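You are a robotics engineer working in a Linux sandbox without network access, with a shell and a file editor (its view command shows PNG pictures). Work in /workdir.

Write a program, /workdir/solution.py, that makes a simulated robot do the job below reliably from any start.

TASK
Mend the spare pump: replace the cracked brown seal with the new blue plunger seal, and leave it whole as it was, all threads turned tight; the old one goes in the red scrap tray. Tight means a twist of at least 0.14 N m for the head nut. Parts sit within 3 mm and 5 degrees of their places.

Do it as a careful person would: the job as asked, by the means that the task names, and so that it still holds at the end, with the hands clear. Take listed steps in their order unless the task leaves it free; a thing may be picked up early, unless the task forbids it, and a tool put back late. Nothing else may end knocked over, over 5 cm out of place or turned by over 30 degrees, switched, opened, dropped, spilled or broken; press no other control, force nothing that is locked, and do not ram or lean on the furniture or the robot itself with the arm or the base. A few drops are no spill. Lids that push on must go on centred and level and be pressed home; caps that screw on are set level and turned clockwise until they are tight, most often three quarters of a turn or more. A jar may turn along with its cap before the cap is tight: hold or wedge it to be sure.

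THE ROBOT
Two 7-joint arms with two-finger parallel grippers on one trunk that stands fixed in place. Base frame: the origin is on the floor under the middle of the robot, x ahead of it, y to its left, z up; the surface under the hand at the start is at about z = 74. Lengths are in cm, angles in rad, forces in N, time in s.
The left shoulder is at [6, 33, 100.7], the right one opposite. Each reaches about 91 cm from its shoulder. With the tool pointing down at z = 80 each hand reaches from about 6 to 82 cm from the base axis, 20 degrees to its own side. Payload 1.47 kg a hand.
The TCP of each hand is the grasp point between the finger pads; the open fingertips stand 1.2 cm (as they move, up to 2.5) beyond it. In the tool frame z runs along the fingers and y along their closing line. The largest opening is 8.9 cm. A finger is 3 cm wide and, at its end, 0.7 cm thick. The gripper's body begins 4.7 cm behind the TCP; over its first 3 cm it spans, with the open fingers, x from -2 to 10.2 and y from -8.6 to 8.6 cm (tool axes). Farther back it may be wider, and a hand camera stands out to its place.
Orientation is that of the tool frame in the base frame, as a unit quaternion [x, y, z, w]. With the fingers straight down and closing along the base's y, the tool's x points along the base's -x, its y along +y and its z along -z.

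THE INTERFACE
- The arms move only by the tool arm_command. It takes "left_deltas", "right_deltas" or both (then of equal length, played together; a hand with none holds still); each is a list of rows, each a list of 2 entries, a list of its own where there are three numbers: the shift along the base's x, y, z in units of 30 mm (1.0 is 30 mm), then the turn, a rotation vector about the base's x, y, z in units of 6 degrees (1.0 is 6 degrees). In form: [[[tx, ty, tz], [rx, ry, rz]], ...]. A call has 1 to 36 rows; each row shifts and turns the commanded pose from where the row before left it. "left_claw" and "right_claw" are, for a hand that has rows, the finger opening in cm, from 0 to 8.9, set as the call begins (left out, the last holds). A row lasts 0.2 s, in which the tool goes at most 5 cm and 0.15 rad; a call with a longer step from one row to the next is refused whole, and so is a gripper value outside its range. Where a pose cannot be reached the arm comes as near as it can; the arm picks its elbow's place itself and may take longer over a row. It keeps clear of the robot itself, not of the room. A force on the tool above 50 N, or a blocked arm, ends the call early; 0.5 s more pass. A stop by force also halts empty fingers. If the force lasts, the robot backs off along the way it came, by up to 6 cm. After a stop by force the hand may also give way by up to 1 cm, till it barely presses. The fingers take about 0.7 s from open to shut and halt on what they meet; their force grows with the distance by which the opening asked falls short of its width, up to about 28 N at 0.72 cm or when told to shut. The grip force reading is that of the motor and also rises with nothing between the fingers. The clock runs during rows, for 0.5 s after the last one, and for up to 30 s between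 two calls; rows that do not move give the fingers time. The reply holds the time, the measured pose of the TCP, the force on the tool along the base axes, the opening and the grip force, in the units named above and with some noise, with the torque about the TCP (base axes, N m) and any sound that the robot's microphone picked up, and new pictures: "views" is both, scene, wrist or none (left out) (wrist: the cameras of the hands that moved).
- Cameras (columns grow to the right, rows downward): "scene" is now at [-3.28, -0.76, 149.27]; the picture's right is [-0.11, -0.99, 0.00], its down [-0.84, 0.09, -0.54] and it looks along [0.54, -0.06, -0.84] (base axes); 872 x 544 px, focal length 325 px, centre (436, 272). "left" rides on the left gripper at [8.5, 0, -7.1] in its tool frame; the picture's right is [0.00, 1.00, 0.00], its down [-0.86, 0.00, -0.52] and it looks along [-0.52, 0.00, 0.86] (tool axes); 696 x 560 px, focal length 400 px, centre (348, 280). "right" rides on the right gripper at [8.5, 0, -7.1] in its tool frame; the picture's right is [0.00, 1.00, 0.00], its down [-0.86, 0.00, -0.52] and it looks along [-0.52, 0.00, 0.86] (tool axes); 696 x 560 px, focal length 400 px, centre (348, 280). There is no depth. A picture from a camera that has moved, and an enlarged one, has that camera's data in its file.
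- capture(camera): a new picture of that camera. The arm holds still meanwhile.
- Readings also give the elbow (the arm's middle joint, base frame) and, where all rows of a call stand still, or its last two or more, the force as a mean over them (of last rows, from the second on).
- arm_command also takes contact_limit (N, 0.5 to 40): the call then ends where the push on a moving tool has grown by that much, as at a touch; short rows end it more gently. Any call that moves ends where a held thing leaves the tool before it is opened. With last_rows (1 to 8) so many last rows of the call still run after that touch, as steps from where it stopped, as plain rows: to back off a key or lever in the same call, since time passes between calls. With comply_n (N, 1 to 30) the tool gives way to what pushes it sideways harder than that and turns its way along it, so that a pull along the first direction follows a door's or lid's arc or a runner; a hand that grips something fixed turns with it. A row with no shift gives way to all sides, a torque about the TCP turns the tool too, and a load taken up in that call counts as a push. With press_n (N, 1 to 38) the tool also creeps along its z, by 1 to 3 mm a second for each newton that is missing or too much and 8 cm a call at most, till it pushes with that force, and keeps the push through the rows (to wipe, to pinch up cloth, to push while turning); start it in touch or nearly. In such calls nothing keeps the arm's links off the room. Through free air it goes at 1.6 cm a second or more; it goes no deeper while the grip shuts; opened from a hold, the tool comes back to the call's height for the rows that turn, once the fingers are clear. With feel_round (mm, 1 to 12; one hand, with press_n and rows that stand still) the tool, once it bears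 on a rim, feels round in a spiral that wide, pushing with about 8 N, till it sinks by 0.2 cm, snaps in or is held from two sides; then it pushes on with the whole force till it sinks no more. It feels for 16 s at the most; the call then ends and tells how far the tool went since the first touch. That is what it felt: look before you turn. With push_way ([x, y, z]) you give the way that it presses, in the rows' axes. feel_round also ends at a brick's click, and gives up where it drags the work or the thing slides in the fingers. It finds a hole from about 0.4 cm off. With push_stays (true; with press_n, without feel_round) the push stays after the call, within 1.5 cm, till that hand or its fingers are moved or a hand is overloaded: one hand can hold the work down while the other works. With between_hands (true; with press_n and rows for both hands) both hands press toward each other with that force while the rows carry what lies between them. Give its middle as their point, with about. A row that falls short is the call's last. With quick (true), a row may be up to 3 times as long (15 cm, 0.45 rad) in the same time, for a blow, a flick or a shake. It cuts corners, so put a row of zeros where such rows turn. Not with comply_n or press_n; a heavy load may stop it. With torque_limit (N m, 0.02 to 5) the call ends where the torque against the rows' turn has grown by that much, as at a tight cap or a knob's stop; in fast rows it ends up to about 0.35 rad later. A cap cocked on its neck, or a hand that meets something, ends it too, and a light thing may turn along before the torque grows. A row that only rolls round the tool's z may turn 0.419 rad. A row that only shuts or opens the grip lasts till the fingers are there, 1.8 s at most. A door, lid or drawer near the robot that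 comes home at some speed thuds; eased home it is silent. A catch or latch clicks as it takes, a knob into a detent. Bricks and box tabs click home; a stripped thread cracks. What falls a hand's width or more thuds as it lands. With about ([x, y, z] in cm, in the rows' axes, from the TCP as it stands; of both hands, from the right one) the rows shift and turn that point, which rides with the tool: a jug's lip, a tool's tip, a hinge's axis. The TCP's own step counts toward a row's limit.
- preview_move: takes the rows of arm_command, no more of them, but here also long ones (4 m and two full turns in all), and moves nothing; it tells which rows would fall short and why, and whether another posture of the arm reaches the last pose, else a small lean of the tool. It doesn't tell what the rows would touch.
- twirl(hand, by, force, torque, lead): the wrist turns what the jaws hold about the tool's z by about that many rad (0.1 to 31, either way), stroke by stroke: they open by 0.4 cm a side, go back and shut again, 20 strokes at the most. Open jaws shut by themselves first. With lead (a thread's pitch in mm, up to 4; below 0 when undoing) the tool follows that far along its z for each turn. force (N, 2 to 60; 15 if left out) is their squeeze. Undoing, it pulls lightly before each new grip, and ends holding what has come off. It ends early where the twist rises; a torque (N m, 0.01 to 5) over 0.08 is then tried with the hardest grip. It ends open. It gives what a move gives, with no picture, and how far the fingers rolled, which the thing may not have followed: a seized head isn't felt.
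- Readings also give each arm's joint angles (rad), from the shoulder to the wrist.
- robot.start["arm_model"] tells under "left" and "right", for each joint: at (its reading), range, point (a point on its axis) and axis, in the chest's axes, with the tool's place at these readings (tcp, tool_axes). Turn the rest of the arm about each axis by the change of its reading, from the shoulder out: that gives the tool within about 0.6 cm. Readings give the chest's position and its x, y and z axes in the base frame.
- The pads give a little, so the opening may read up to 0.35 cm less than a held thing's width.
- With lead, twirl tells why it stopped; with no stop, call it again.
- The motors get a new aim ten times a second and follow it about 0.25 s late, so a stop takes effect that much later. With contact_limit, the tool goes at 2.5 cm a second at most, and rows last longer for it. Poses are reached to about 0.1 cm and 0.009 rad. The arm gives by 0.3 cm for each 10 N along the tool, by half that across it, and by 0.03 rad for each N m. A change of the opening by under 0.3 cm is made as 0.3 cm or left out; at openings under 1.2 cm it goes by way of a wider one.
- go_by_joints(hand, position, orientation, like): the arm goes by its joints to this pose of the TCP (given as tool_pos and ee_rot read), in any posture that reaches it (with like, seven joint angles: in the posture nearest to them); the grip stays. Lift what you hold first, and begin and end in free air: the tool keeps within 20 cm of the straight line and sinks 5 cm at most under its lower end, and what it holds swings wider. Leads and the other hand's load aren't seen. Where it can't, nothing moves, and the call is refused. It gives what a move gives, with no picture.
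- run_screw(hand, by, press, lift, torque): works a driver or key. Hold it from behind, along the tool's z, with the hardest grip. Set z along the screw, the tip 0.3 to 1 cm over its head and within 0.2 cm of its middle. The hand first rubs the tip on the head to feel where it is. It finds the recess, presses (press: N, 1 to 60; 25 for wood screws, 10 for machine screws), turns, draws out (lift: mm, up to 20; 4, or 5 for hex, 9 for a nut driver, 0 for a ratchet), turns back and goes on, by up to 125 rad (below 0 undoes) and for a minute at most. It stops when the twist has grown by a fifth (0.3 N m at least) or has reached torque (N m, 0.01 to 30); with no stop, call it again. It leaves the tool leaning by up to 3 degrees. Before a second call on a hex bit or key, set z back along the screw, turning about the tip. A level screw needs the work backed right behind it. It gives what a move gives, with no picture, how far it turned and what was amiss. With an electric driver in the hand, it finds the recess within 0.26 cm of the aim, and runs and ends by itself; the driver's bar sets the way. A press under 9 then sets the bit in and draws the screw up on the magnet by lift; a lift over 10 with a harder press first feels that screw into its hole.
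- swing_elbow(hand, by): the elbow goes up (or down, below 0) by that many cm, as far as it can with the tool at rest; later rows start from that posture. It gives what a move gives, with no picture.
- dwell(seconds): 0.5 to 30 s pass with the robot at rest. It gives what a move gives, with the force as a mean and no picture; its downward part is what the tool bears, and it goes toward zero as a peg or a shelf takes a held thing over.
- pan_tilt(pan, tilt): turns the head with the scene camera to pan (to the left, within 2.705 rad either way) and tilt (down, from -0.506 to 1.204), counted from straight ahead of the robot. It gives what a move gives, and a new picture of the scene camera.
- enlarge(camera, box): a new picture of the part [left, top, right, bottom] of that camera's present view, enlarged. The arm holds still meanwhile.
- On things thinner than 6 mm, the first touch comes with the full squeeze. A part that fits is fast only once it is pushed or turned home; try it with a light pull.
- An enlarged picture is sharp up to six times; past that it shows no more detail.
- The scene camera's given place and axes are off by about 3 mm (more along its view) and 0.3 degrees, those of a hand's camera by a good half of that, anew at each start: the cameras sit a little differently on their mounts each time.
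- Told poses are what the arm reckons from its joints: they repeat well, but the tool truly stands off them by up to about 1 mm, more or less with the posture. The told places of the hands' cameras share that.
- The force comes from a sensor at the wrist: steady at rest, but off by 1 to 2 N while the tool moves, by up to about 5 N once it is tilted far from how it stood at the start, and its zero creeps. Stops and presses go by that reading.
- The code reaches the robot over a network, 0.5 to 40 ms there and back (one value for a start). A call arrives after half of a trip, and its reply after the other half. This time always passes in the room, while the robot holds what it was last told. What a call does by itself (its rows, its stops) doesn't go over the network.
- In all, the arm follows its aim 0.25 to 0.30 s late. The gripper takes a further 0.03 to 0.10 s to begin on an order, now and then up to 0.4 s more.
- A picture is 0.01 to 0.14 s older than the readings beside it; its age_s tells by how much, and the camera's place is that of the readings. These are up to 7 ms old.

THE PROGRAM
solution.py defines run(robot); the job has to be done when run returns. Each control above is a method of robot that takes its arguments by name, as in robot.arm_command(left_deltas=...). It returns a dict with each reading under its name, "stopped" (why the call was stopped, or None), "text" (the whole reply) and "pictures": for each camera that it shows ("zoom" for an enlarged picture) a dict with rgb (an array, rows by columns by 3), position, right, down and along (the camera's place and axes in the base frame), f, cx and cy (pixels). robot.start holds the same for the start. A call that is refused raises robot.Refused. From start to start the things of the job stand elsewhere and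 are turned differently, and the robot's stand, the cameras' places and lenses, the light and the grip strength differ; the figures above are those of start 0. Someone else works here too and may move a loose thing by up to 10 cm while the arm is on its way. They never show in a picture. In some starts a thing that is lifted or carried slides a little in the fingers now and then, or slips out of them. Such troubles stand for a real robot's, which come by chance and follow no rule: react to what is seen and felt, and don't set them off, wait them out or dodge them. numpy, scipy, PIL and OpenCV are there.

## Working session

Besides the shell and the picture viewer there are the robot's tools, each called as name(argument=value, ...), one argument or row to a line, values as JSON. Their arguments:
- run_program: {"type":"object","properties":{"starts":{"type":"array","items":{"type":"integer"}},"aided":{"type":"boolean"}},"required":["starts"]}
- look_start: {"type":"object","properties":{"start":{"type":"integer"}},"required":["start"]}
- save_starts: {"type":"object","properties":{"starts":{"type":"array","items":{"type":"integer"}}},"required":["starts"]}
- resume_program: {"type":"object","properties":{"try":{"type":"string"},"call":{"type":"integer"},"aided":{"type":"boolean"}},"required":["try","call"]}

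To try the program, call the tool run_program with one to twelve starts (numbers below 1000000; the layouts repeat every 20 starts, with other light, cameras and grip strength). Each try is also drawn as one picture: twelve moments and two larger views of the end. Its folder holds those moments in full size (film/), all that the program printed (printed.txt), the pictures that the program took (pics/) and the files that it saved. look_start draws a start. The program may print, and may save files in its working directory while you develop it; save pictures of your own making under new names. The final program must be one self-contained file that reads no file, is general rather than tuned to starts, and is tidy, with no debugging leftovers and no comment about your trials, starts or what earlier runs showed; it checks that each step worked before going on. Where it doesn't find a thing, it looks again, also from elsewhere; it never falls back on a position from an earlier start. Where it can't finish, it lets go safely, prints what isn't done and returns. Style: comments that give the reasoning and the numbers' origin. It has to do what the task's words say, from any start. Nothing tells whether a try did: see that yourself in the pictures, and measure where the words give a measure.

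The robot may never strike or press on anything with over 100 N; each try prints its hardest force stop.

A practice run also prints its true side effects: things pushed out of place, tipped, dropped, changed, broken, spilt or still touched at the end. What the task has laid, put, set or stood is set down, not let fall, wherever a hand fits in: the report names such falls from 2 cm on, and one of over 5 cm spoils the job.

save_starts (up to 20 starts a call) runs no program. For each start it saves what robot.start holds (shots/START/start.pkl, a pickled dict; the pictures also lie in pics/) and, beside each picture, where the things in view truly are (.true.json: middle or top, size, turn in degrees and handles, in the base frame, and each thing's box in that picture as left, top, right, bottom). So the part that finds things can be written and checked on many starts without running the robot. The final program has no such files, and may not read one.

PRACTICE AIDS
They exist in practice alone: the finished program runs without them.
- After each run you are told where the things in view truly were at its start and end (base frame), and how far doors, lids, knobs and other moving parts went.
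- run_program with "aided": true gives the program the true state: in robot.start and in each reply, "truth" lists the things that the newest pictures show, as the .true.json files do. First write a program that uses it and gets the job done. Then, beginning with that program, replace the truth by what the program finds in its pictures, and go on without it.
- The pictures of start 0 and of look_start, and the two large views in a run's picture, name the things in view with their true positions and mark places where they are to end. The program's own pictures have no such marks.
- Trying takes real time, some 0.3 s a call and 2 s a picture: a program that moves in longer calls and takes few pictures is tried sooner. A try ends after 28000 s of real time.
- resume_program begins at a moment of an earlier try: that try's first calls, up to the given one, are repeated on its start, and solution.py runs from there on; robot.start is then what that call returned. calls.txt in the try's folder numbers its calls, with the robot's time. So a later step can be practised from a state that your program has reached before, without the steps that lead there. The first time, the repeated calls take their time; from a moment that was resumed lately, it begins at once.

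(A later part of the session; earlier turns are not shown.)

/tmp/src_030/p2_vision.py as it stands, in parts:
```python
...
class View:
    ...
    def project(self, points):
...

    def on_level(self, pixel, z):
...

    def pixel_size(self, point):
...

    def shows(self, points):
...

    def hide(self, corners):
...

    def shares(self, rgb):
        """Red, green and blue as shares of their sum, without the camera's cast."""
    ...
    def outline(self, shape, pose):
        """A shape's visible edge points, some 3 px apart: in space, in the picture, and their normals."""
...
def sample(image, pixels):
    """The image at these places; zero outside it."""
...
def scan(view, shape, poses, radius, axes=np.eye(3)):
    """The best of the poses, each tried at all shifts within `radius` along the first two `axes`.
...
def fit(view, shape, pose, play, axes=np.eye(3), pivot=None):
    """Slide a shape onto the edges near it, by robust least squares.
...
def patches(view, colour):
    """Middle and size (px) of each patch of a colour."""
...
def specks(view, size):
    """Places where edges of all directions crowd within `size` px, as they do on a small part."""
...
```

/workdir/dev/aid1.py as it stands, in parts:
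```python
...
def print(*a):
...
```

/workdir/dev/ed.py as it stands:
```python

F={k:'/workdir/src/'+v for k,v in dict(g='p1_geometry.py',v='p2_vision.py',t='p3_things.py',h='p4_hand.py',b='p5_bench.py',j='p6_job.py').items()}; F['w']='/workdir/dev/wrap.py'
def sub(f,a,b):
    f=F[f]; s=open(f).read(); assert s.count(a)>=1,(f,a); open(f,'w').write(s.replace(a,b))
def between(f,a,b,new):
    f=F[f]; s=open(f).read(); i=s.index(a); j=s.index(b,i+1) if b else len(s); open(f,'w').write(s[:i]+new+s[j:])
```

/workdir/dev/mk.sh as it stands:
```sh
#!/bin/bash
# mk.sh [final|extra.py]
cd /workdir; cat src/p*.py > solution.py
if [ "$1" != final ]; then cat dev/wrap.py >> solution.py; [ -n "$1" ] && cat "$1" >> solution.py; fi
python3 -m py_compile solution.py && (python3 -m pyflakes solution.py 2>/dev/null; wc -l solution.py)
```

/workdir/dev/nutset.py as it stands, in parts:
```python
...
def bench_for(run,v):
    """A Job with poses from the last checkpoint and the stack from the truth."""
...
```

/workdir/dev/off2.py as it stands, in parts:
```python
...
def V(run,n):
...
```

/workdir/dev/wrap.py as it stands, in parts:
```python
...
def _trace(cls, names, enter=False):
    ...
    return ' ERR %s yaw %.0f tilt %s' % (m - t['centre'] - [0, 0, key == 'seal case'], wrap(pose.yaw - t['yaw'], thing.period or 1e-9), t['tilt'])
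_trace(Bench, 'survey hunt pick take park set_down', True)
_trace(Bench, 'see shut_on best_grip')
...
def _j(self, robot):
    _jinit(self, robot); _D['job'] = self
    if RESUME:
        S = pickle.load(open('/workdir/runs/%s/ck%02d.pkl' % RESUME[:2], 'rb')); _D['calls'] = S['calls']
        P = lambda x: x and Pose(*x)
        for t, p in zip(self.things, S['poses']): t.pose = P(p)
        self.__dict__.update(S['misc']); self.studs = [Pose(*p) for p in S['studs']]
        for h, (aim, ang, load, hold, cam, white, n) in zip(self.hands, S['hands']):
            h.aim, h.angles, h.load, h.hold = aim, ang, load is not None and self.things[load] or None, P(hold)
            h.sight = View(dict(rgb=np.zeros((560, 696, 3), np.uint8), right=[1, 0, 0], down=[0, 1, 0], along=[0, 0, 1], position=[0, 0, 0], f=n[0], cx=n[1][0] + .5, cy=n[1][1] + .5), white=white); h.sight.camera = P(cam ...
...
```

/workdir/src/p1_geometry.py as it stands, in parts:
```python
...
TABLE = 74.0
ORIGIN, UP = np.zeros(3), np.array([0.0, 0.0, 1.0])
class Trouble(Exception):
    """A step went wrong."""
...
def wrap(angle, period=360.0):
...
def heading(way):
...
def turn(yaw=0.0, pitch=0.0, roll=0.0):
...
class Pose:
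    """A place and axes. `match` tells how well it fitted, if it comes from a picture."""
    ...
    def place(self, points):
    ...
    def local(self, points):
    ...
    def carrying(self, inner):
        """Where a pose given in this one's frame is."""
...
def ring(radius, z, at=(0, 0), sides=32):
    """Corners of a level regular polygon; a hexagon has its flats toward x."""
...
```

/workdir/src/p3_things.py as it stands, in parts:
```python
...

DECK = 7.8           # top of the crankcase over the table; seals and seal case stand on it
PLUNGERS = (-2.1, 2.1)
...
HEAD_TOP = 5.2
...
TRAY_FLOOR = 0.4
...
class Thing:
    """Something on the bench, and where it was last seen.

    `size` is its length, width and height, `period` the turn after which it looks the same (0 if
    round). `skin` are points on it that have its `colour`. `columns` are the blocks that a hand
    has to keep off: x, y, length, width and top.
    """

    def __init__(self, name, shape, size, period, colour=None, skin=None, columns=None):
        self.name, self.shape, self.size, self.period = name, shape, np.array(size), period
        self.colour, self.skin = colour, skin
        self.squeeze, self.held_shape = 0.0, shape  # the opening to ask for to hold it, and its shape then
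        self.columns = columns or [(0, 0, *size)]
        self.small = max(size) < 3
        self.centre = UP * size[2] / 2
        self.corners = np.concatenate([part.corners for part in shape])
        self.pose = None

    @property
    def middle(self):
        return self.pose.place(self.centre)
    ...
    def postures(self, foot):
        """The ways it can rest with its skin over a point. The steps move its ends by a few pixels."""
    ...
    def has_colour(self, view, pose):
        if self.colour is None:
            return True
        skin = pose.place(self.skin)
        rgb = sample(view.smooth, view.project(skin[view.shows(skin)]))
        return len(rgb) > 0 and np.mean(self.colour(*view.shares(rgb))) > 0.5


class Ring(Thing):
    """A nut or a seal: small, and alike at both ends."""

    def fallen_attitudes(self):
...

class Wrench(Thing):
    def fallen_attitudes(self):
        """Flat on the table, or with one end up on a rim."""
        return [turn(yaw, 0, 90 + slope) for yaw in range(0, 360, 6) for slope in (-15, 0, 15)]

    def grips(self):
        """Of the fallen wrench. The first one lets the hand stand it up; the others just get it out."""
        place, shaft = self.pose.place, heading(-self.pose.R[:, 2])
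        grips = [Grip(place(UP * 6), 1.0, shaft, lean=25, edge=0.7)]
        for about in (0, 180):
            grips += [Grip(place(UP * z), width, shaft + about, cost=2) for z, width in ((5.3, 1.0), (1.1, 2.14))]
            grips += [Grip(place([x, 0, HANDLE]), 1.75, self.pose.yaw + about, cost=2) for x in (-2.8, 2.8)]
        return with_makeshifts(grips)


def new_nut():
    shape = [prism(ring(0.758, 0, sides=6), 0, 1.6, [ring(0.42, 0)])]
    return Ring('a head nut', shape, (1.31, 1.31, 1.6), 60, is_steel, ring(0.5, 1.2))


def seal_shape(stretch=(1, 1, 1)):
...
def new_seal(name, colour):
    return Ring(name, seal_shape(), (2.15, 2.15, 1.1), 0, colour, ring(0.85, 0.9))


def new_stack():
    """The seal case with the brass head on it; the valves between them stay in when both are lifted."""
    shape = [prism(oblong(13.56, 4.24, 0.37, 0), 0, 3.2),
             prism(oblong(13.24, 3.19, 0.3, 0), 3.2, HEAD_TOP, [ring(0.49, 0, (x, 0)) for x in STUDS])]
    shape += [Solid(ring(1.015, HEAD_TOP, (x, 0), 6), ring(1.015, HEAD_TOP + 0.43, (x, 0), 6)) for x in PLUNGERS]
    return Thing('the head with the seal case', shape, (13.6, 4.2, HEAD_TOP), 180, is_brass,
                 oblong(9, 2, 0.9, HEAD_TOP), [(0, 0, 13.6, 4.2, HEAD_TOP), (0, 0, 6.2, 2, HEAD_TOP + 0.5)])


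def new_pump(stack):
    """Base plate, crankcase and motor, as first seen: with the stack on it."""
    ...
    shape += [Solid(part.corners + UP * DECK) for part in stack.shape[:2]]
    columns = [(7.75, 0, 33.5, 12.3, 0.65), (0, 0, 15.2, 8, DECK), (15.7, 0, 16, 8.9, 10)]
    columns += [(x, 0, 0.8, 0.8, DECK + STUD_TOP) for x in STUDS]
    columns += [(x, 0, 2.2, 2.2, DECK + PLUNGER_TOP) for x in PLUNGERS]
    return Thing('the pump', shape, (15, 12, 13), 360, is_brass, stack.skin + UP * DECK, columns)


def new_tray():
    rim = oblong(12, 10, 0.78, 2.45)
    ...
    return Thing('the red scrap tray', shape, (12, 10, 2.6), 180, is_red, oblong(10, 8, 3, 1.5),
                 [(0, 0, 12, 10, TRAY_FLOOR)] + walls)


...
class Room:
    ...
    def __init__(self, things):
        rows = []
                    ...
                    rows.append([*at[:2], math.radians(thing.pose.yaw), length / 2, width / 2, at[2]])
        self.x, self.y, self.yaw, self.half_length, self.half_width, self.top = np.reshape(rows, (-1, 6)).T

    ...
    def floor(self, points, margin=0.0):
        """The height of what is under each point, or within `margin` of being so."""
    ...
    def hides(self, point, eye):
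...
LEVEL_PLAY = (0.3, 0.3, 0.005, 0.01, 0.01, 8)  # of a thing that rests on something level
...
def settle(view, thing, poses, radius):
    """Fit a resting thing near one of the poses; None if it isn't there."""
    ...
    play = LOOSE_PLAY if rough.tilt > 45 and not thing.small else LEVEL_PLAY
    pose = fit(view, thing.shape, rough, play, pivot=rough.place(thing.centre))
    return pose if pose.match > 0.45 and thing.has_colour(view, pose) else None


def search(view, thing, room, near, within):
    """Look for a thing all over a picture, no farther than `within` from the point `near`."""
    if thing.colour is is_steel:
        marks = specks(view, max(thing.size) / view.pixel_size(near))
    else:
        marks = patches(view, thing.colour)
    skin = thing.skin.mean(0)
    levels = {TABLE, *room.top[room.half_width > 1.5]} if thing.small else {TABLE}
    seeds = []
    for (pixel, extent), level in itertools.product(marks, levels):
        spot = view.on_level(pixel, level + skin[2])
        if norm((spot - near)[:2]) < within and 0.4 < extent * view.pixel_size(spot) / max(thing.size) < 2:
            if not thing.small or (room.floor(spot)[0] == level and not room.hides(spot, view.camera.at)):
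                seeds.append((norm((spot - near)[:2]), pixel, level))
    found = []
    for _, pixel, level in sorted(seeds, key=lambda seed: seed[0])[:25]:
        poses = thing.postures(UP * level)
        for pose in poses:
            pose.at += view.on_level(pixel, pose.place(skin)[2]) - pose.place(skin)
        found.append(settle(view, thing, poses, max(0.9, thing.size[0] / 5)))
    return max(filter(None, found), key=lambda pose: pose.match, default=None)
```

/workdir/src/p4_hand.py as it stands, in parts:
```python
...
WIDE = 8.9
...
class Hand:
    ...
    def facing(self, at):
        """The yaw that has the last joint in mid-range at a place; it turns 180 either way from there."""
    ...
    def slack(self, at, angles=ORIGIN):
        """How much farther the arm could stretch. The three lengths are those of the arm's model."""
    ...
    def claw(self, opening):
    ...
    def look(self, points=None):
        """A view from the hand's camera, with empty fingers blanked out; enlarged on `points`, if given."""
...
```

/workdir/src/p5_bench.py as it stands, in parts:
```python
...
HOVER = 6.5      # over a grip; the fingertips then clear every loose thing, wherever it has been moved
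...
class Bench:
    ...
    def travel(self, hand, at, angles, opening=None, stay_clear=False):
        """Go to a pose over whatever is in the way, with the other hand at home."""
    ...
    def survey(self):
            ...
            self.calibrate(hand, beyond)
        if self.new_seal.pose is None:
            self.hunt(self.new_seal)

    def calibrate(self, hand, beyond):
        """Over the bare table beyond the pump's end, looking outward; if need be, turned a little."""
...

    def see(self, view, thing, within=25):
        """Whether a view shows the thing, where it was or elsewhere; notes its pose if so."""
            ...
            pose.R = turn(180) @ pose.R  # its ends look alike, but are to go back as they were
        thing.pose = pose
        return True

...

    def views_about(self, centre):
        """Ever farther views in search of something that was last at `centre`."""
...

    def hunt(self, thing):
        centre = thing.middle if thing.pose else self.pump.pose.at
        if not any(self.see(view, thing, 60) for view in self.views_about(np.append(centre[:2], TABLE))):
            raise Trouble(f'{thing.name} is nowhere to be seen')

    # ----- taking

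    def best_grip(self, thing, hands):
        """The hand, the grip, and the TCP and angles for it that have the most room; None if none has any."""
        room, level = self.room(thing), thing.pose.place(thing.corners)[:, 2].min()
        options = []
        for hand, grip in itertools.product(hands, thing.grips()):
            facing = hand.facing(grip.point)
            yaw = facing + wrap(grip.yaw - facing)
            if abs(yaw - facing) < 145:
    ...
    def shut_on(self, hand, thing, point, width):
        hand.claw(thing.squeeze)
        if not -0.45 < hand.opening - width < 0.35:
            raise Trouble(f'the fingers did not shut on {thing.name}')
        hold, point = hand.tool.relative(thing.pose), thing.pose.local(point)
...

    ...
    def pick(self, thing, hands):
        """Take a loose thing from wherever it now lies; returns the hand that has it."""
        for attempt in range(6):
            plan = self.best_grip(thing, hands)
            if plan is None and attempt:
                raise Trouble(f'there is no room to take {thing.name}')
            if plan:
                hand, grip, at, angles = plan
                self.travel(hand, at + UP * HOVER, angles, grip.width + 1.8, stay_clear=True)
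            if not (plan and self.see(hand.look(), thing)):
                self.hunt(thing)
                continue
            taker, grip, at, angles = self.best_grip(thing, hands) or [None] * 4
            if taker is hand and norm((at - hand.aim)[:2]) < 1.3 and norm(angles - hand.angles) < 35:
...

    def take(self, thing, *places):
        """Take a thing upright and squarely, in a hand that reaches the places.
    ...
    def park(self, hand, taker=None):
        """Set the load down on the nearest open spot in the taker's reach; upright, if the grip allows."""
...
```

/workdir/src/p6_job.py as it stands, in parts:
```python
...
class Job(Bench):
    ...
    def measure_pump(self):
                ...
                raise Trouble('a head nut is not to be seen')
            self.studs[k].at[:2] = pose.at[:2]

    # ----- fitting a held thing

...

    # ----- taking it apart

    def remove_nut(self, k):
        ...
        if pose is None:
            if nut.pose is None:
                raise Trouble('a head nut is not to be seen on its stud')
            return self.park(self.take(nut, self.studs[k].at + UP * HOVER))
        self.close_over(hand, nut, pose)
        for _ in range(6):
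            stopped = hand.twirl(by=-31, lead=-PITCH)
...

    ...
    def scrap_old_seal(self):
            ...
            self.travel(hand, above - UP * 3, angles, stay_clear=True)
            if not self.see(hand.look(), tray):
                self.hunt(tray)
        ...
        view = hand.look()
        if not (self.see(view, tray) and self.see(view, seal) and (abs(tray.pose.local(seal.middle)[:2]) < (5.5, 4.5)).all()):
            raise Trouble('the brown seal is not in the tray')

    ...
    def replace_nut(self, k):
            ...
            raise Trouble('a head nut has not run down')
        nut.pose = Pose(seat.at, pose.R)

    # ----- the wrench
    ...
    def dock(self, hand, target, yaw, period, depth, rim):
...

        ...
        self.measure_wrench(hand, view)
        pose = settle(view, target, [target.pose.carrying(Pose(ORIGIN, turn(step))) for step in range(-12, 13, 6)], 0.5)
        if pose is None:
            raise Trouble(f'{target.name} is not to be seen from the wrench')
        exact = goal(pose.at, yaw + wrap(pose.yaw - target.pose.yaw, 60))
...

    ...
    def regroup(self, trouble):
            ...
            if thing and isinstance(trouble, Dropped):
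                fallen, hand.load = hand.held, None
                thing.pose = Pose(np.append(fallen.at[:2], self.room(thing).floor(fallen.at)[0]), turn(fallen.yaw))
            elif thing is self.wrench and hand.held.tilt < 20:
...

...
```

View /tmp/a.png

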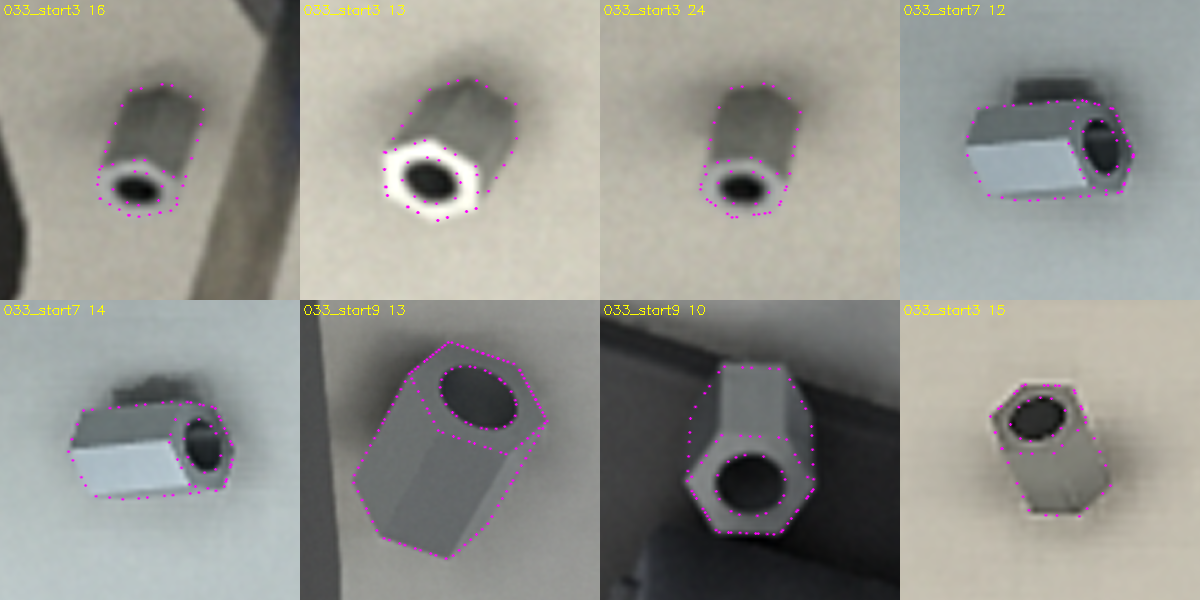

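```bash
cd /workdir && cat > /tmp/e.py <<'EOF'
exec(open('/workdir/dev/ed.py').read())
# vision
s=open(F['v']).read()
s+='''

def clutter(view, outline, middle, radius):
    """The share of two circles round a part that has edges half as strong as those on its outline."""
    around = view.project(middle) + np.vstack([ring(k * radius, 0, sides=72)[:, :2] for k in (1, 1.25)]) / view.pixel_size(middle)
    own, others = (sample(view.slopes, pixels)[:, [0, 2]].sum(1) for pixels in (outline, around))
    return np.mean(others > np.median(own) / 4)
'''
open(F['v'],'w').write(s.replace('\n\n\n\ndef clutter','\n\n\ndef clutter').rstrip('\n')+'\n\n\n')
sub('t',"""    has to keep off: x, y, length, width and top.
    \"\"\"

    def __init__(self, name, shape, size, period, colour=None, skin=None, columns=None):
        self.name, self.shape, self.size, self.period = name, shape, np.array(size), period
        self.colour, self.skin = colour, skin
        self.squeeze, self.held_shape = 0.0, shape  # the opening to ask for to hold it, and its shape then
""","""    has to keep off: x, y, length, width and top. On its `shelves` (heights) a fallen part can lie.
    \"\"\"

    def __init__(self, name, shape, size, period, colour=None, skin=None, columns=None, shelves=()):
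        self.name, self.shape, self.size, self.period = name, shape, np.array(size), period
        self.colour, self.skin, self.shelves = colour, skin, shelves
        self.squeeze, self.held_shape = 0.0, shape  # the opening to ask for to hold it, and its shape then
        self.give = 0.45  # how much under its width the opening may then read
""")
sub('t',"        self.pose = None\n\n    @property\n    def middle","        self.pose, self.lost = None, True  # while it is lost, its pose is a guess\n\n    @property\n    def middle")
sub('t',"""    return Ring(name, seal_shape(), (2.15, 2.15, 1.1), 0, colour, ring(0.85, 0.9))
""","""    seal = Ring(name, seal_shape(), (2.15, 2.15, 1.1), 0, colour, ring(0.85, 0.9))
    seal.give = 1.2  # the full grip squashes it flat
    return seal
""")
sub('t',"[(0, 0, 13.6, 4.2, HEAD_TOP), (0, 0, 6.2, 2, HEAD_TOP + 0.5)])","[(0, 0, 13.6, 4.2, HEAD_TOP), (0, 0, 6.2, 2, HEAD_TOP + 0.5)], [HEAD_TOP])")
sub('t',"columns = [(7.75, 0, 33.5, 12.3, 0.65),","columns = [(7.75, 0, 33.5, 12.3, PLATE),")
sub('t',"stack.skin + UP * DECK, columns)","stack.skin + UP * DECK, columns, [PLATE, DECK])")
sub('t',"[(0, 0, 12, 10, TRAY_FLOOR)] + walls)","[(0, 0, 12, 10, TRAY_FLOOR)] + walls, [TRAY_FLOOR])")
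sub('t',"DECK = 7.8 ","PLATE = 0.8          # top of the pump's base plate\nDECK = 7.8 ")
sub('t',"""        self.x, self.y, self.yaw,""","""        self.levels = [TABLE] + [thing.pose.at[2] + z for thing in things if thing.pose for z in thing.shelves]
        self.x, self.y, self.yaw,""")
sub('t',"""    pose = fit(view, thing.shape, rough, play, pivot=rough.place(thing.centre))
""","""    pose = fit(view, thing.shape, rough, play, pivot=rough.place(thing.centre))
    if thing.colour is is_steel and pose.match:  # many corners look like a nut, but they don't stand alone
        pose.match -= clutter(view, view.outline(thing.shape, pose)[1], pose.place(thing.centre), 1.5)
""")
between('t','def search(',None,'''def search(view, thing, room, near, within):
    """Look for a thing all over a picture, no farther than `within` from the point `near`."""
    if thing.colour is not is_steel:
        marks = patches(view, thing.colour)
    else:  # without a colour to go by, it takes some ten pixels to tell it
        size = max(thing.size) / view.pixel_size(near)
        marks = specks(view, min(size, 40)) if size > 10 else []
    skin, seeds = thing.skin.mean(0), []
    for (pixel, extent), level in itertools.product(marks, room.levels if thing.small else [TABLE]):
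        spot = view.on_level(pixel, level + skin[2])
        sight = view.camera.at - spot
        if norm((spot - near)[:2]) < within and 0.4 < extent * view.pixel_size(spot) / max(thing.size) < 2.5:
            visible = sight[2] > 0.4 * norm(sight) and not room.hides(spot, view.camera.at)
            if not thing.small or (visible and abs(room.floor(spot)[0] - level) < 0.1):
                seeds.append((norm((spot - near)[:2]), pixel, level))
    found = []
    for _, pixel, level in sorted(seeds, key=lambda seed: seed[0])[:30]:
        poses = thing.postures(UP * level)
        for pose in poses:
            pose.at += view.on_level(pixel, pose.place(skin)[2]) - pose.place(skin)
        found.append(settle(view, thing, poses, max(1.3, thing.size[0] / 5)))
    return max(filter(None, found), key=lambda pose: pose.match, default=None)


''')
between('b','    def see(self','    def views_about','''    def see(self, view, thing, within=0):
        """Whether a view shows the thing where it was, or `within` so far of there; notes its pose if so."""
        near = thing.pose.place(thing.skin.mean(0)) if thing.pose else self.pump.pose.at
        pose = None
        if thing in self.nuts:
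            for twin in self.nuts:
                if twin is not thing and not twin.lost:
                    view.hide(twin.pose.place(twin.corners))
        if thing.pose:
            foot = np.append(near[:2], self.room(thing).floor(near)[0] if thing.small else TABLE)
            pose = settle(view, thing, thing.postures(foot), 1.3)
        if within and pose is None:
            pose = search(view, thing, self.room(thing), near, within)
        if pose is None:
            return False
        if thing is self.stack and abs(wrap(pose.yaw - thing.pose.yaw)) > 90:
            pose.R = turn(180) @ pose.R  # its ends look alike, but are to go back as they were
        thing.pose = pose
        return True

    def peer(self, spot, height=20, aside=0):
        """A hand's view of a spot on the table from above, or from as near there as it gets."""
        at = np.append(spot[:2], TABLE + height)
        hand = max(self.hands, key=lambda h: (h.load is not None, min(h.slack(at), 1), -norm(h.aim - at)))
        while hand.slack(at + UP * 4) < 1:
            at[:2] += (hand.shoulder - at)[:2] / norm((hand.shoulder - at)[:2])
        angles = np.array([hand.facing(at) + aside, 0, 0])
        self.travel(hand, at, angles, None if hand.load else WIDE, stay_clear=True)
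        return hand.look()

    def confirm(self, thing):
        """Whether a second view, from a side where nothing hides it, shows the thing in the same place."""
        room, first = self.room(thing), thing.middle
        eyes = {aside: first + turn(self.hands[0].facing(first) + aside) @ [-8.5, 0, 20] for aside in (70, -70, 130, -130, 0)}
        aside = min(eyes, key=lambda aside: room.hides(thing.pose.at + UP * 0.1, eyes[aside]))
        return self.see(self.peer(first, 14, aside), thing) and norm(thing.middle - first) < 1.5

''')
between('b','    def hunt(self','    # ----- taking','''    def hunt(self, thing):
        last, centre = thing.pose, thing.middle if thing.pose else self.pump.pose.at
        for view in self.views_about(np.append(centre[:2], TABLE)):
            for _ in range(3):
                if not self.see(view, thing, 60):
                    break
                view.hide(thing.pose.place(thing.corners))
                if not thing.small or self.confirm(thing):
                    thing.lost = False
                    return
                thing.pose = last
        raise Trouble(f'{thing.name} is nowhere to be seen')

''')
sub('b',"""        if not -0.45 < hand.opening - width < 0.35:
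            raise""","""        if not -thing.give < hand.opening - width < 0.35:
            hand.claw(width + 1.8)
            raise""")
sub('b',"""            plan = self.best_grip(thing, hands)
            if plan is None and attempt:
                raise Trouble(f'there is no room to take {thing.name}')
            if plan:
                hand, grip, at, angles = plan
                self.travel(hand, at + UP * HOVER, angles, grip.width + 1.8, stay_clear=True)
            if not (plan and self.see(hand.look(), thing)):
                self.hunt(thing)
                continue
""","""            if thing.lost:
                self.hunt(thing)
            plan = self.best_grip(thing, hands)
            if plan is None:
                thing.lost = True
                raise Trouble(f'there is no room to take {thing.name}')
            hand, grip, at, angles = plan
            self.travel(hand, at + UP * HOVER, angles, grip.width + 1.8, stay_clear=True)
            thing.lost = not self.see(hand.look(), thing)
            if thing.lost:
                continue
""")
sub('b',"for attempt in range(6):","for _ in range(6):")
sub('b',"        thing.pose = pose\n        hand.claw(hand.opening + 1.6)","        thing.pose, thing.lost = pose, False\n        hand.claw(max(hand.opening, thing.size[1] * thing.small) + 1.6)")
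sub('b',"""        if self.new_seal.pose is None:
            self.hunt(self.new_seal)
""","""        if self.new_seal.pose is None:
            self.hunt(self.new_seal)
        self.new_seal.lost = False
""")
sub('j',"            self.studs[k].at[:2] = pose.at[:2]\n","            self.studs[k].at[:2] = pose.at[:2]\n            self.nuts[k].pose, self.nuts[k].lost = pose, False\n")
sub('j',"""            if nut.pose is None:
                raise Trouble('a head nut is not to be seen on its stud')
            return self.park(self.take(nut, self.studs[k].at + UP * HOVER))
""","""            nut.lost = True
            return self.park(self.take(nut, self.studs[k].at + UP * HOVER))
""")
sub('j',"""            if not self.see(hand.look(), tray):""","""            if not self.see(hand.look(), tray, 25):""")
sub('j',"self.see(view, tray) and self.see(view, seal) and","self.see(view, tray) and self.see(view, seal, 9) and")
sub('j',"                fallen, hand.load = hand.held, None\n","                fallen, hand.load, thing.lost = hand.held, None, True\n")
sub('j',"        nut.pose = Pose(seat.at, pose.R)\n","        nut.pose, nut.lost = Pose(seat.at, pose.R), False\n")
sub('w',"_trace(Bench, 'survey hunt pick take park set_down', True)","_trace(Bench, 'survey hunt confirm pick take park set_down', True)")
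sub('w',"for t, p in zip(self.things, S['poses']): t.pose = P(p)","for t, p in zip(self.things, S['poses']): t.pose = P(p); t.lost = p is None")
EOF
python3 /tmp/e.py && dev/mk.sh && cat > /tmp/x.py <<'EOF'
exec(open('/workdir/dev/nutset.py').read())
SET={'033_start7':[10,12,14,16],'033_start9':[10,11,12,13,14,15,16],'033_start10':[11,12,15],'033_start3':[13,15,16,19,20,21,23,24,25],'030_start11':[22,23,24,25,26,27,28],'030_start2':[9,10,12,15,16,17]}
for run in list(SET)[int(sys.argv[1])::2]:
  for n in SET[run]:
    v=V(run,n); job=bench_for(run,v); nut=job.nuts[0]; nut.pose=Pose([0,0,74]); job.nuts[1].pose=None
    T=[t for t in v.p['truth'] or [] if 'nut' in t['name']]
    for t in T:
        if t['centre'][2]>85: v.hide(np.array(t['centre'])-nut.centre+nut.corners)
    T=[t for t in T if t['centre'][2]<85 and v.shows(np.array([t['centre']]))[0]]
    o=[]; t0=time.time()
    for k in range(3):
        p=search(v,nut,job.room(nut),job.pump.pose.place([-8,-5,0]),60)
        if not p: break
        m=p.place(nut.centre); d=min([norm(m-t['centre']) for t in T]+[99]); o.append('%s%.2f'%('T' if d<0.9 else 'F%s'%job.pump.pose.local(m).round(),p.match)); v.hide(p.place(nut.corners))
    print(run,n,len(T),' '.join(o),'%.0fs'%(time.time()-t0))
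EOF
(python3 /tmp/x.py 0 > /tmp/o0 & python3 /tmp/x.py 1 >/tmp/o1; wait); cat /tmp/o0 /tmp/o1
```

```text
1744 solution.py
033_start7 10 0 F[-8. -5.  1.]0.57 2s
033_start7 12 1 T0.91 F[-34. -29.   1.]0.53 T0.52 16s
033_start7 14 1 T0.82 F[-34. -29.   1.]0.60 F[-27. -37.   1.]0.49 21s
033_start7 16 1 T0.77 F[-8.  5.  1.]0.45 13s
033_start10 11 1 T0.84 F[-15.  -7.   1.]0.46 3s
033_start10 12 2 T0.98 T0.97 F[-5.  1. 14.]0.57 14s
033_start10 15 1 T0.89 F[2. 1. 8.]0.55 8s
030_start11 22 2 T0.96 T0.79 10s
030_start11 23 1 F[ 8. 20.  1.]0.75 F[4. 6. 1.]0.58 F[ 8. -2.  8.]0.48 5s
030_start11 24 2 T0.98 7s
030_start11 25 2 T0.99 T0.87 F[-39.  -7.   1.]0.67 7s
030_start11 26 0 F[16. 20.  1.]0.77 F[13. -7.  1.]0.46 7s
030_start11 27 0 F[ 1. -5.  8.]0.67 8s
030_start11 28 1 T0.94 3s
033_start9 10 1 T0.86 2s
033_start9 11 1 T0.74 F[-13.   4.   1.]0.46 F[-13.   4.   1.]0.45 29s
033_start9 12 0 F[ 7. -3.  8.]0.74 F[-6. 19.  1.]0.47 F[-7. -1.  8.]0.45 1s
033_start9 13 1 T0.74 F[-13.   4.   1.]0.47 24s
033_start9 14 0 F[-22.  -4.   1.]0.47 8s
033_start9 15 1 T0.79 F[-13.   4.   1.]0.51 26s
033_start9 16 0 F[-21.  -4.   1.]0.61 F[-5.  3.  8.]0.49 15s
033_start3 13 2 T0.97 F[-21.   3.   1.]0.81 F[2. 5. 1.]0.66 12s
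033_start3 15 2 T0.84 T0.82 F[ 5. 10.  1.]0.76 3s
033_start3 16 2 F[ 5. 17.  1.]0.69 F[  3. -12.   1.]0.61 F[  4. -16.   1.]0.59 5s
033_start3 19 2 T0.66 T0.60 F[-14. -14.   1.]0.45 5s
033_start3 20 1 F[ 21. -32.   1.]0.62 F[ 20. -28.   1.]0.59 T0.57 5s
033_start3 21 1 T0.69 F[ -4. -29.   1.]0.60 F[ -3. -31.   1.]0.61 6s
033_start3 23 2 T0.61 T0.61 6s
033_start3 24 2 F[ -9. -18.   1.]0.66 T0.59 T0.58 6s
033_start3 25 1 F[ 10. -29.   1.]0.63 T0.61 F[ -5. -12.   1.]0.58 5s
030_start2 9 1 T0.55 11s
030_start2 10 1 T0.81 F[-9.  5.  1.]0.79 4s
030_start2 12 2 T0.85 8s
030_start2 15 1 F[2. 1. 8.]0.66 F[-24.  -4.   1.]0.57 15s
030_start2 16 2 F[ 9. -5.  1.]0.83 T0.81 F[  4. -30.   1.]0.60 5s
030_start2 17 1 T0.78 F[  6. -29.   1.]0.62 F[-8. -5.  1.]0.59 7s
```

```bash
cd /workdir && cat > /tmp/e.py <<'EOF'
exec(open('/workdir/dev/ed.py').read())
sub('t',"""    if thing.colour is is_steel and pose.match:  # many corners look like a nut, but they don't stand alone
        pose.match -= clutter(view, view.outline(thing.shape, pose)[1], pose.place(thing.centre), 1.5)
""","""    if pose.match:
        pose.match -= thing.doubt(view, pose)
""")
sub('t',"""        return len(rgb) > 0 and np.mean(self.colour(*view.shares(rgb))) > 0.5
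""","""        return len(rgb) > 0 and np.mean(self.colour(*view.shares(rgb))) > 0.5

    def doubt(self, view, pose):
        \"\"\"What speaks against a fit, apart from its edges and colour; on the scale of its `match`.\"\"\"
        return 0.0
""")
sub('t',"""class Wrench(Thing):""","""class Nut(Ring):
    def doubt(self, view, pose):
        \"\"\"Many a grey corner has a nut's outline; but it doesn't stand alone, and has no dark bore.\"\"\"
        doubt = clutter(view, view.outline(self.shape, pose)[1], pose.place(self.centre), 1.5)
        sight = pose.local(view.camera.at) - self.centre
        if abs(sight[2]) > 0.35 * norm(sight):
            end = self.size[2] * (sight[2] > 0)
            bore, face = (sample(view.smooth, view.project(pose.place(ring(r, end)))).mean() for r in (0.2, 0.56))
            doubt += 0.5 * (bore > 0.8 * face)
        return doubt


class Wrench(Thing):""")
sub('t',"return Ring('a head nut'","return Nut('a head nut'")
between('b','    def peer(self','    def views_about','''    def peer(self, spot, height=20, yaw=None):
        """A hand's view of a spot on the table from above, or from as near there as it gets."""
        at = np.append(spot[:2], TABLE + height)
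        hand = max(self.hands, key=lambda h: (h.load is not None, min(h.slack(at), 1), -norm(h.aim - at)))
        while hand.slack(at + UP * 4) < 1:
            at[:2] += (hand.shoulder - at)[:2] / norm((hand.shoulder - at)[:2])
        aside = 0 if yaw is None else np.clip(wrap(yaw - hand.facing(at)), -145, 145)
        self.travel(hand, at, np.array([hand.facing(at) + aside, 0, 0]), None if hand.load else WIDE, stay_clear=True)
        return hand.look()

    def confirm(self, thing):
        """Whether a second view shows it in the same place: from a side where nothing hides it, and into its bore."""
        room, first, axis = self.room(thing), thing.middle, thing.pose.R[:, 2]
        way = max(ring(1, 0, sides=12), key=lambda way: abs(way @ axis) + 0.1 * abs(way[1])
                  - 2 * room.hides(first - UP * 0.5, first - 14 * way + UP * 21))
        return self.see(self.peer(first - 6 * way, 14, heading(way)), thing) and norm(thing.middle - first) < 1.5

''')
sub('j',"""        pose = settle(view, target, [target.pose.carrying(Pose(ORIGIN, turn(step))) for step in range(-12, 13, 6)], 0.5)
        if pose is None:
""","""        guesses = [target.pose.carrying(Pose(ORIGIN, turn(step))) for step in range(-12, 13, 3)]
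        pose = fit(view, target.shape, scan(view, target.shape, guesses, 0.6), LEVEL_PLAY)
        if pose.match < 0.45:
""")
EOF
python3 /tmp/e.py && dev/mk.sh && (python3 /tmp/x.py 0 > /tmp/o0 & python3 /tmp/x.py 1 >/tmp/o1; wait); cat /tmp/o0 /tmp/o1 | cut -c4-
```

```text
1761 solution.py
_start7 10 0 F[-8. -5.  1.]0.57 2s
_start7 12 1 T0.91 F[-34. -29.   1.]0.53 F[-8. -4.  1.]0.52 17s
_start7 14 1 T0.82 F[-34. -29.   1.]0.60 F[-27. -37.   1.]0.49 23s
_start7 16 1 T0.77 F[-8.  5.  1.]0.45 18s
_start10 11 1 T0.84 F[-15.  -7.   1.]0.46 3s
_start10 12 2 T0.98 T0.97 F[-5.  1. 14.]0.57 16s
_start10 15 1 T0.89 F[2. 1. 8.]0.55 9s
_start11 22 2 T0.96 T0.79 13s
_start11 23 1 F[ 8. 20.  1.]0.75 F[4. 6. 1.]0.58 F[ 8. -2.  8.]0.48 7s
_start11 24 2 T0.98 9s
_start11 25 2 T0.99 T0.87 F[-39.  -7.   1.]0.67 7s
_start11 26 0 F[16. 20.  1.]0.77 F[13. -7.  1.]0.46 9s
_start11 27 0 F[ 1. -5.  8.]0.67 9s
_start11 28 1 T0.94 2s
_start9 10 1 T0.86 2s
_start9 11 1 T0.74 F[-13.   4.   1.]0.46 F[-13.   4.   1.]0.45 35s
_start9 12 0 F[ 7. -3.  8.]0.74 F[-7. -1.  8.]0.45 2s
_start9 13 1 T0.74 F[-13.   4.   1.]0.47 28s
_start9 14 0 F[-22.  -4.   1.]0.47 9s
_start9 15 1 T0.79 21s
_start9 16 0 F[-21.  -4.   1.]0.61 F[-5.  3.  8.]0.49 18s
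_start3 13 2 T0.97 F[-21.   3.   1.]0.81 F[2. 5. 1.]0.66 13s
_start3 15 2 T0.84 T0.82 F[ 5. 10.  1.]0.76 4s
_start3 16 2 F[ 5. 17.  1.]0.69 F[  3. -12.   1.]0.61 F[  4. -16.   1.]0.59 8s
_start3 19 2 T0.66 T0.60 F[-14. -14.   1.]0.45 8s
_start3 20 1 F[ 21. -32.   1.]0.62 F[ 20. -28.   1.]0.59 T0.57 7s
_start3 21 1 T0.69 F[ -4. -29.   1.]0.60 F[ -3. -31.   1.]0.61 8s
_start3 23 2 T0.61 T0.61 8s
_start3 24 2 F[ -9. -18.   1.]0.66 T0.59 T0.58 8s
_start3 25 1 F[ 10. -29.   1.]0.63 T0.61 F[ -5. -12.   1.]0.58 8s
_start2 9 1 T0.55 17s
_start2 10 1 T0.81 F[-9.  5.  1.]0.79 9s
_start2 12 2 T0.85 11s
_start2 15 1 F[2. 1. 8.]0.66 F[-24.  -4.   1.]0.57 17s
_start2 16 2 F[ 9. -5.  1.]0.83 T0.81 F[  4. -30.   1.]0.60 7s
_start2 17 1 T0.78 F[  6. -29.   1.]0.62 F[-8. -5.  1.]0.59 8s
```

```bash
cd /workdir && cat > /tmp/e.py <<'EOF'
exec(open('/workdir/dev/ed.py').read())
between('b','    def confirm(self','    def views_about','''    def confirm(self, thing):
        """Whether it shows the same from a side where nothing hides it, looking into its bore."""
        room, first = self.room(thing), thing.middle
        for _ in range(2):
            axis = thing.pose.R[:, 2]
            way = max(ring(1, 0, sides=12), key=lambda way: abs(way @ axis) + 0.1 * abs(way[1])
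                      - 2 * room.hides(first - UP * 0.5, first - 14 * way + UP * 21))
            if not self.see(self.peer(first - 6 * way, 14, heading(way)), thing) or norm(thing.middle - first) > 1.5:
                break
            if abs(axis @ thing.pose.R[:, 2]) > 0.9:
                return True
        return False

''')
EOF
python3 /tmp/e.py && cat dev/drop.py > /tmp/x2.py && echo "SEED=0" >> /tmp/x2.py && dev/mk.sh /tmp/x2.py
```

```text
1796 solution.py
```

run_program(
  starts=[7,9,10,12],
  aided=true,
)

```text
start 7: the program ran to its end; ended at 325 s after 132 calls; force stops 0; side effects: none; picture: runs/034_start7/film.png
truly, at the start (base frame, cm): blue plunger seal middle [35.7, -8.6, 74.5], turned -90.0 degrees; seal case middle [46.5, 10.0, 83.4], turned -90.0 degrees; brass pump head middle [46.5, 10.0, 86.2], turned -90.0 degrees; head nut middle [46.5, 15.6, 87.8], turned -90.0 degrees; head nut middle [46.5, 4.4, 87.8], turned -90.0 degrees; red scrap tray top [31.8, -21.3, 74.4], turned -129.0 degrees; tee socket wrench middle [47.0, -23.0, 79.5], turned -90.0 degrees; red scrap tray middle [31.8, -21.3, 75.3], turned -129.0 degrees
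truly, at the end (base frame, cm): blue plunger seal middle [35.7, -8.6, 74.5], turned -90.0 degrees; seal case middle [46.5, 10.0, 83.4], turned -90.0 degrees; brass pump head middle [46.5, 10.0, 86.2], turned -90.0 degrees; head nut middle [41.8, 20.4, 74.8], turned -49.0 degrees; head nut middle [46.5, 4.4, 87.8], turned -90.0 degrees; red scrap tray top [31.8, -21.3, 74.4], turned -129.0 degrees; tee socket wrench middle [47.0, -23.0, 79.5], turned -90.0 degrees; red scrap tray middle [31.8, -21.3, 75.3], turned -129.0 degrees
Stopped, as the left hand cannot get there. Not done: undoing the first nut, undoing the second nut, lifting the head off, finding the brown seal, scrapping the brown seal, fitting the blue seal, putting the head back, running the first nut down, running the second nut down, tightening the first nut, tightening the second nut, putting the wrench back.

start 9: the program ran to its end; ended at 1341 s after 567 calls; force stops 0; side effects: none; picture: runs/034_start9/film.png
truly, at the start (base frame, cm): blue plunger seal middle [43.7, -8.1, 74.5], turned -177.0 degrees; seal case middle [61.5, 10.0, 83.4], turned -90.0 degrees; brass pump head middle [61.5, 10.0, 86.2], turned -90.0 degrees; head nut middle [61.5, 15.6, 87.8], turned -90.0 degrees; head nut middle [61.5, 4.4, 87.8], turned -90.0 degrees; red scrap tray top [45.6, -19.3, 74.4], turned -146.0 degrees; red scrap tray middle [45.6, -19.3, 75.3], turned -146.0 degrees; tee socket wrench middle [62.0, -23.0, 79.5], turned -90.0 degrees
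truly, at the end (base frame, cm): seal case middle [61.5, 10.1, 83.4], turned -90.0 degrees; brass pump head middle [61.5, 10.0, 86.2], turned -90.0 degrees; head nut middle [61.5, 15.6, 87.8], turned 13.0 degrees; head nut middle [61.5, 4.4, 87.8], turned -107.0 degrees; cracked brown seal middle [45.6, -19.4, 74.9], turned -88.0 degrees; red scrap tray top [45.6, -19.3, 74.4], turned -146.0 degrees
The pump is mended.

start 10: the program ran to its end; ended at 1373 s after 590 calls; force stops 0; side effects: none; picture: runs/034_start10/film.png
truly, at the start (base frame, cm): blue plunger seal middle [33.9, 3.3, 74.5], turned -145.0 degrees; seal case middle [46.5, 15.0, 83.4], turned -90.0 degrees; brass pump head middle [46.5, 15.0, 86.2], turned -90.0 degrees; head nut middle [46.5, 20.6, 87.8], turned -90.0 degrees; head nut middle [46.5, 9.4, 87.8], turned -90.0 degrees; red scrap tray top [29.2, -13.2, 74.4], turned 33.0 degrees; tee socket wrench middle [47.0, -18.0, 79.5], turned -90.0 degrees; pump leaflet middle [69.3, 5.9, 87.3], turned -107.0 degrees; red scrap tray middle [29.2, -13.2, 75.3], turned 33.0 degrees
truly, at the end (base frame, cm): seal case middle [46.5, 15.0, 83.4], turned -90.0 degrees; brass pump head middle [46.5, 15.0, 86.2], turned -90.0 degrees; head nut middle [46.5, 20.6, 87.8], turned -113.0 degrees; head nut middle [46.5, 9.4, 87.8], turned 8.0 degrees; cracked brown seal middle [29.3, -13.2, 74.9], turned -80.0 degrees; red scrap tray top [29.2, -13.2, 74.4], turned 33.0 degrees; tee socket wrench middle [47.0, -18.1, 79.5], turned -90.0 degrees
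The pump is mended.

start 12: the program ran to its end; ended at 1168 s after 454 calls; force stops 0; side effects: none; picture: runs/034_start12/film.png
truly, at the start (base frame, cm): blue plunger seal middle [37.0, -6.0, 74.5], turned 177.0 degrees; seal case middle [56.5, 0.0, 83.4], turned -90.0 degrees; brass pump head middle [56.5, 0.0, 86.2], turned -90.0 degrees; head nut middle [56.5, 5.6, 87.8], turned -90.0 degrees; head nut middle [56.5, -5.6, 87.8], turned -90.0 degrees; red scrap tray top [38.8, -23.3, 74.4], turned -177.0 degrees; red scrap tray middle [38.8, -23.3, 75.3], turned -177.0 degrees; tee socket wrench middle [57.0, -33.0, 79.5], turned -90.0 degrees
truly, at the end (base frame, cm): seal case middle [56.5, 0.0, 83.4], turned -90.0 degrees; brass pump head middle [56.5, 0.0, 86.2], turned -90.0 degrees; head nut middle [56.5, 5.6, 87.8], turned -110.0 degrees; head nut middle [56.5, -5.6, 87.8], turned -170.0 degrees; cracked brown seal middle [38.8, -23.2, 74.9], turned -79.0 degrees; red scrap tray top [38.8, -23.3, 74.4], turned -177.0 degrees; red scrap tray middle [38.8, -23.3, 75.3], turned -177.0 degrees; tee socket wrench middle [57.0, -33.0, 79.5], turned -90.0 degrees
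The pump is mended.
```

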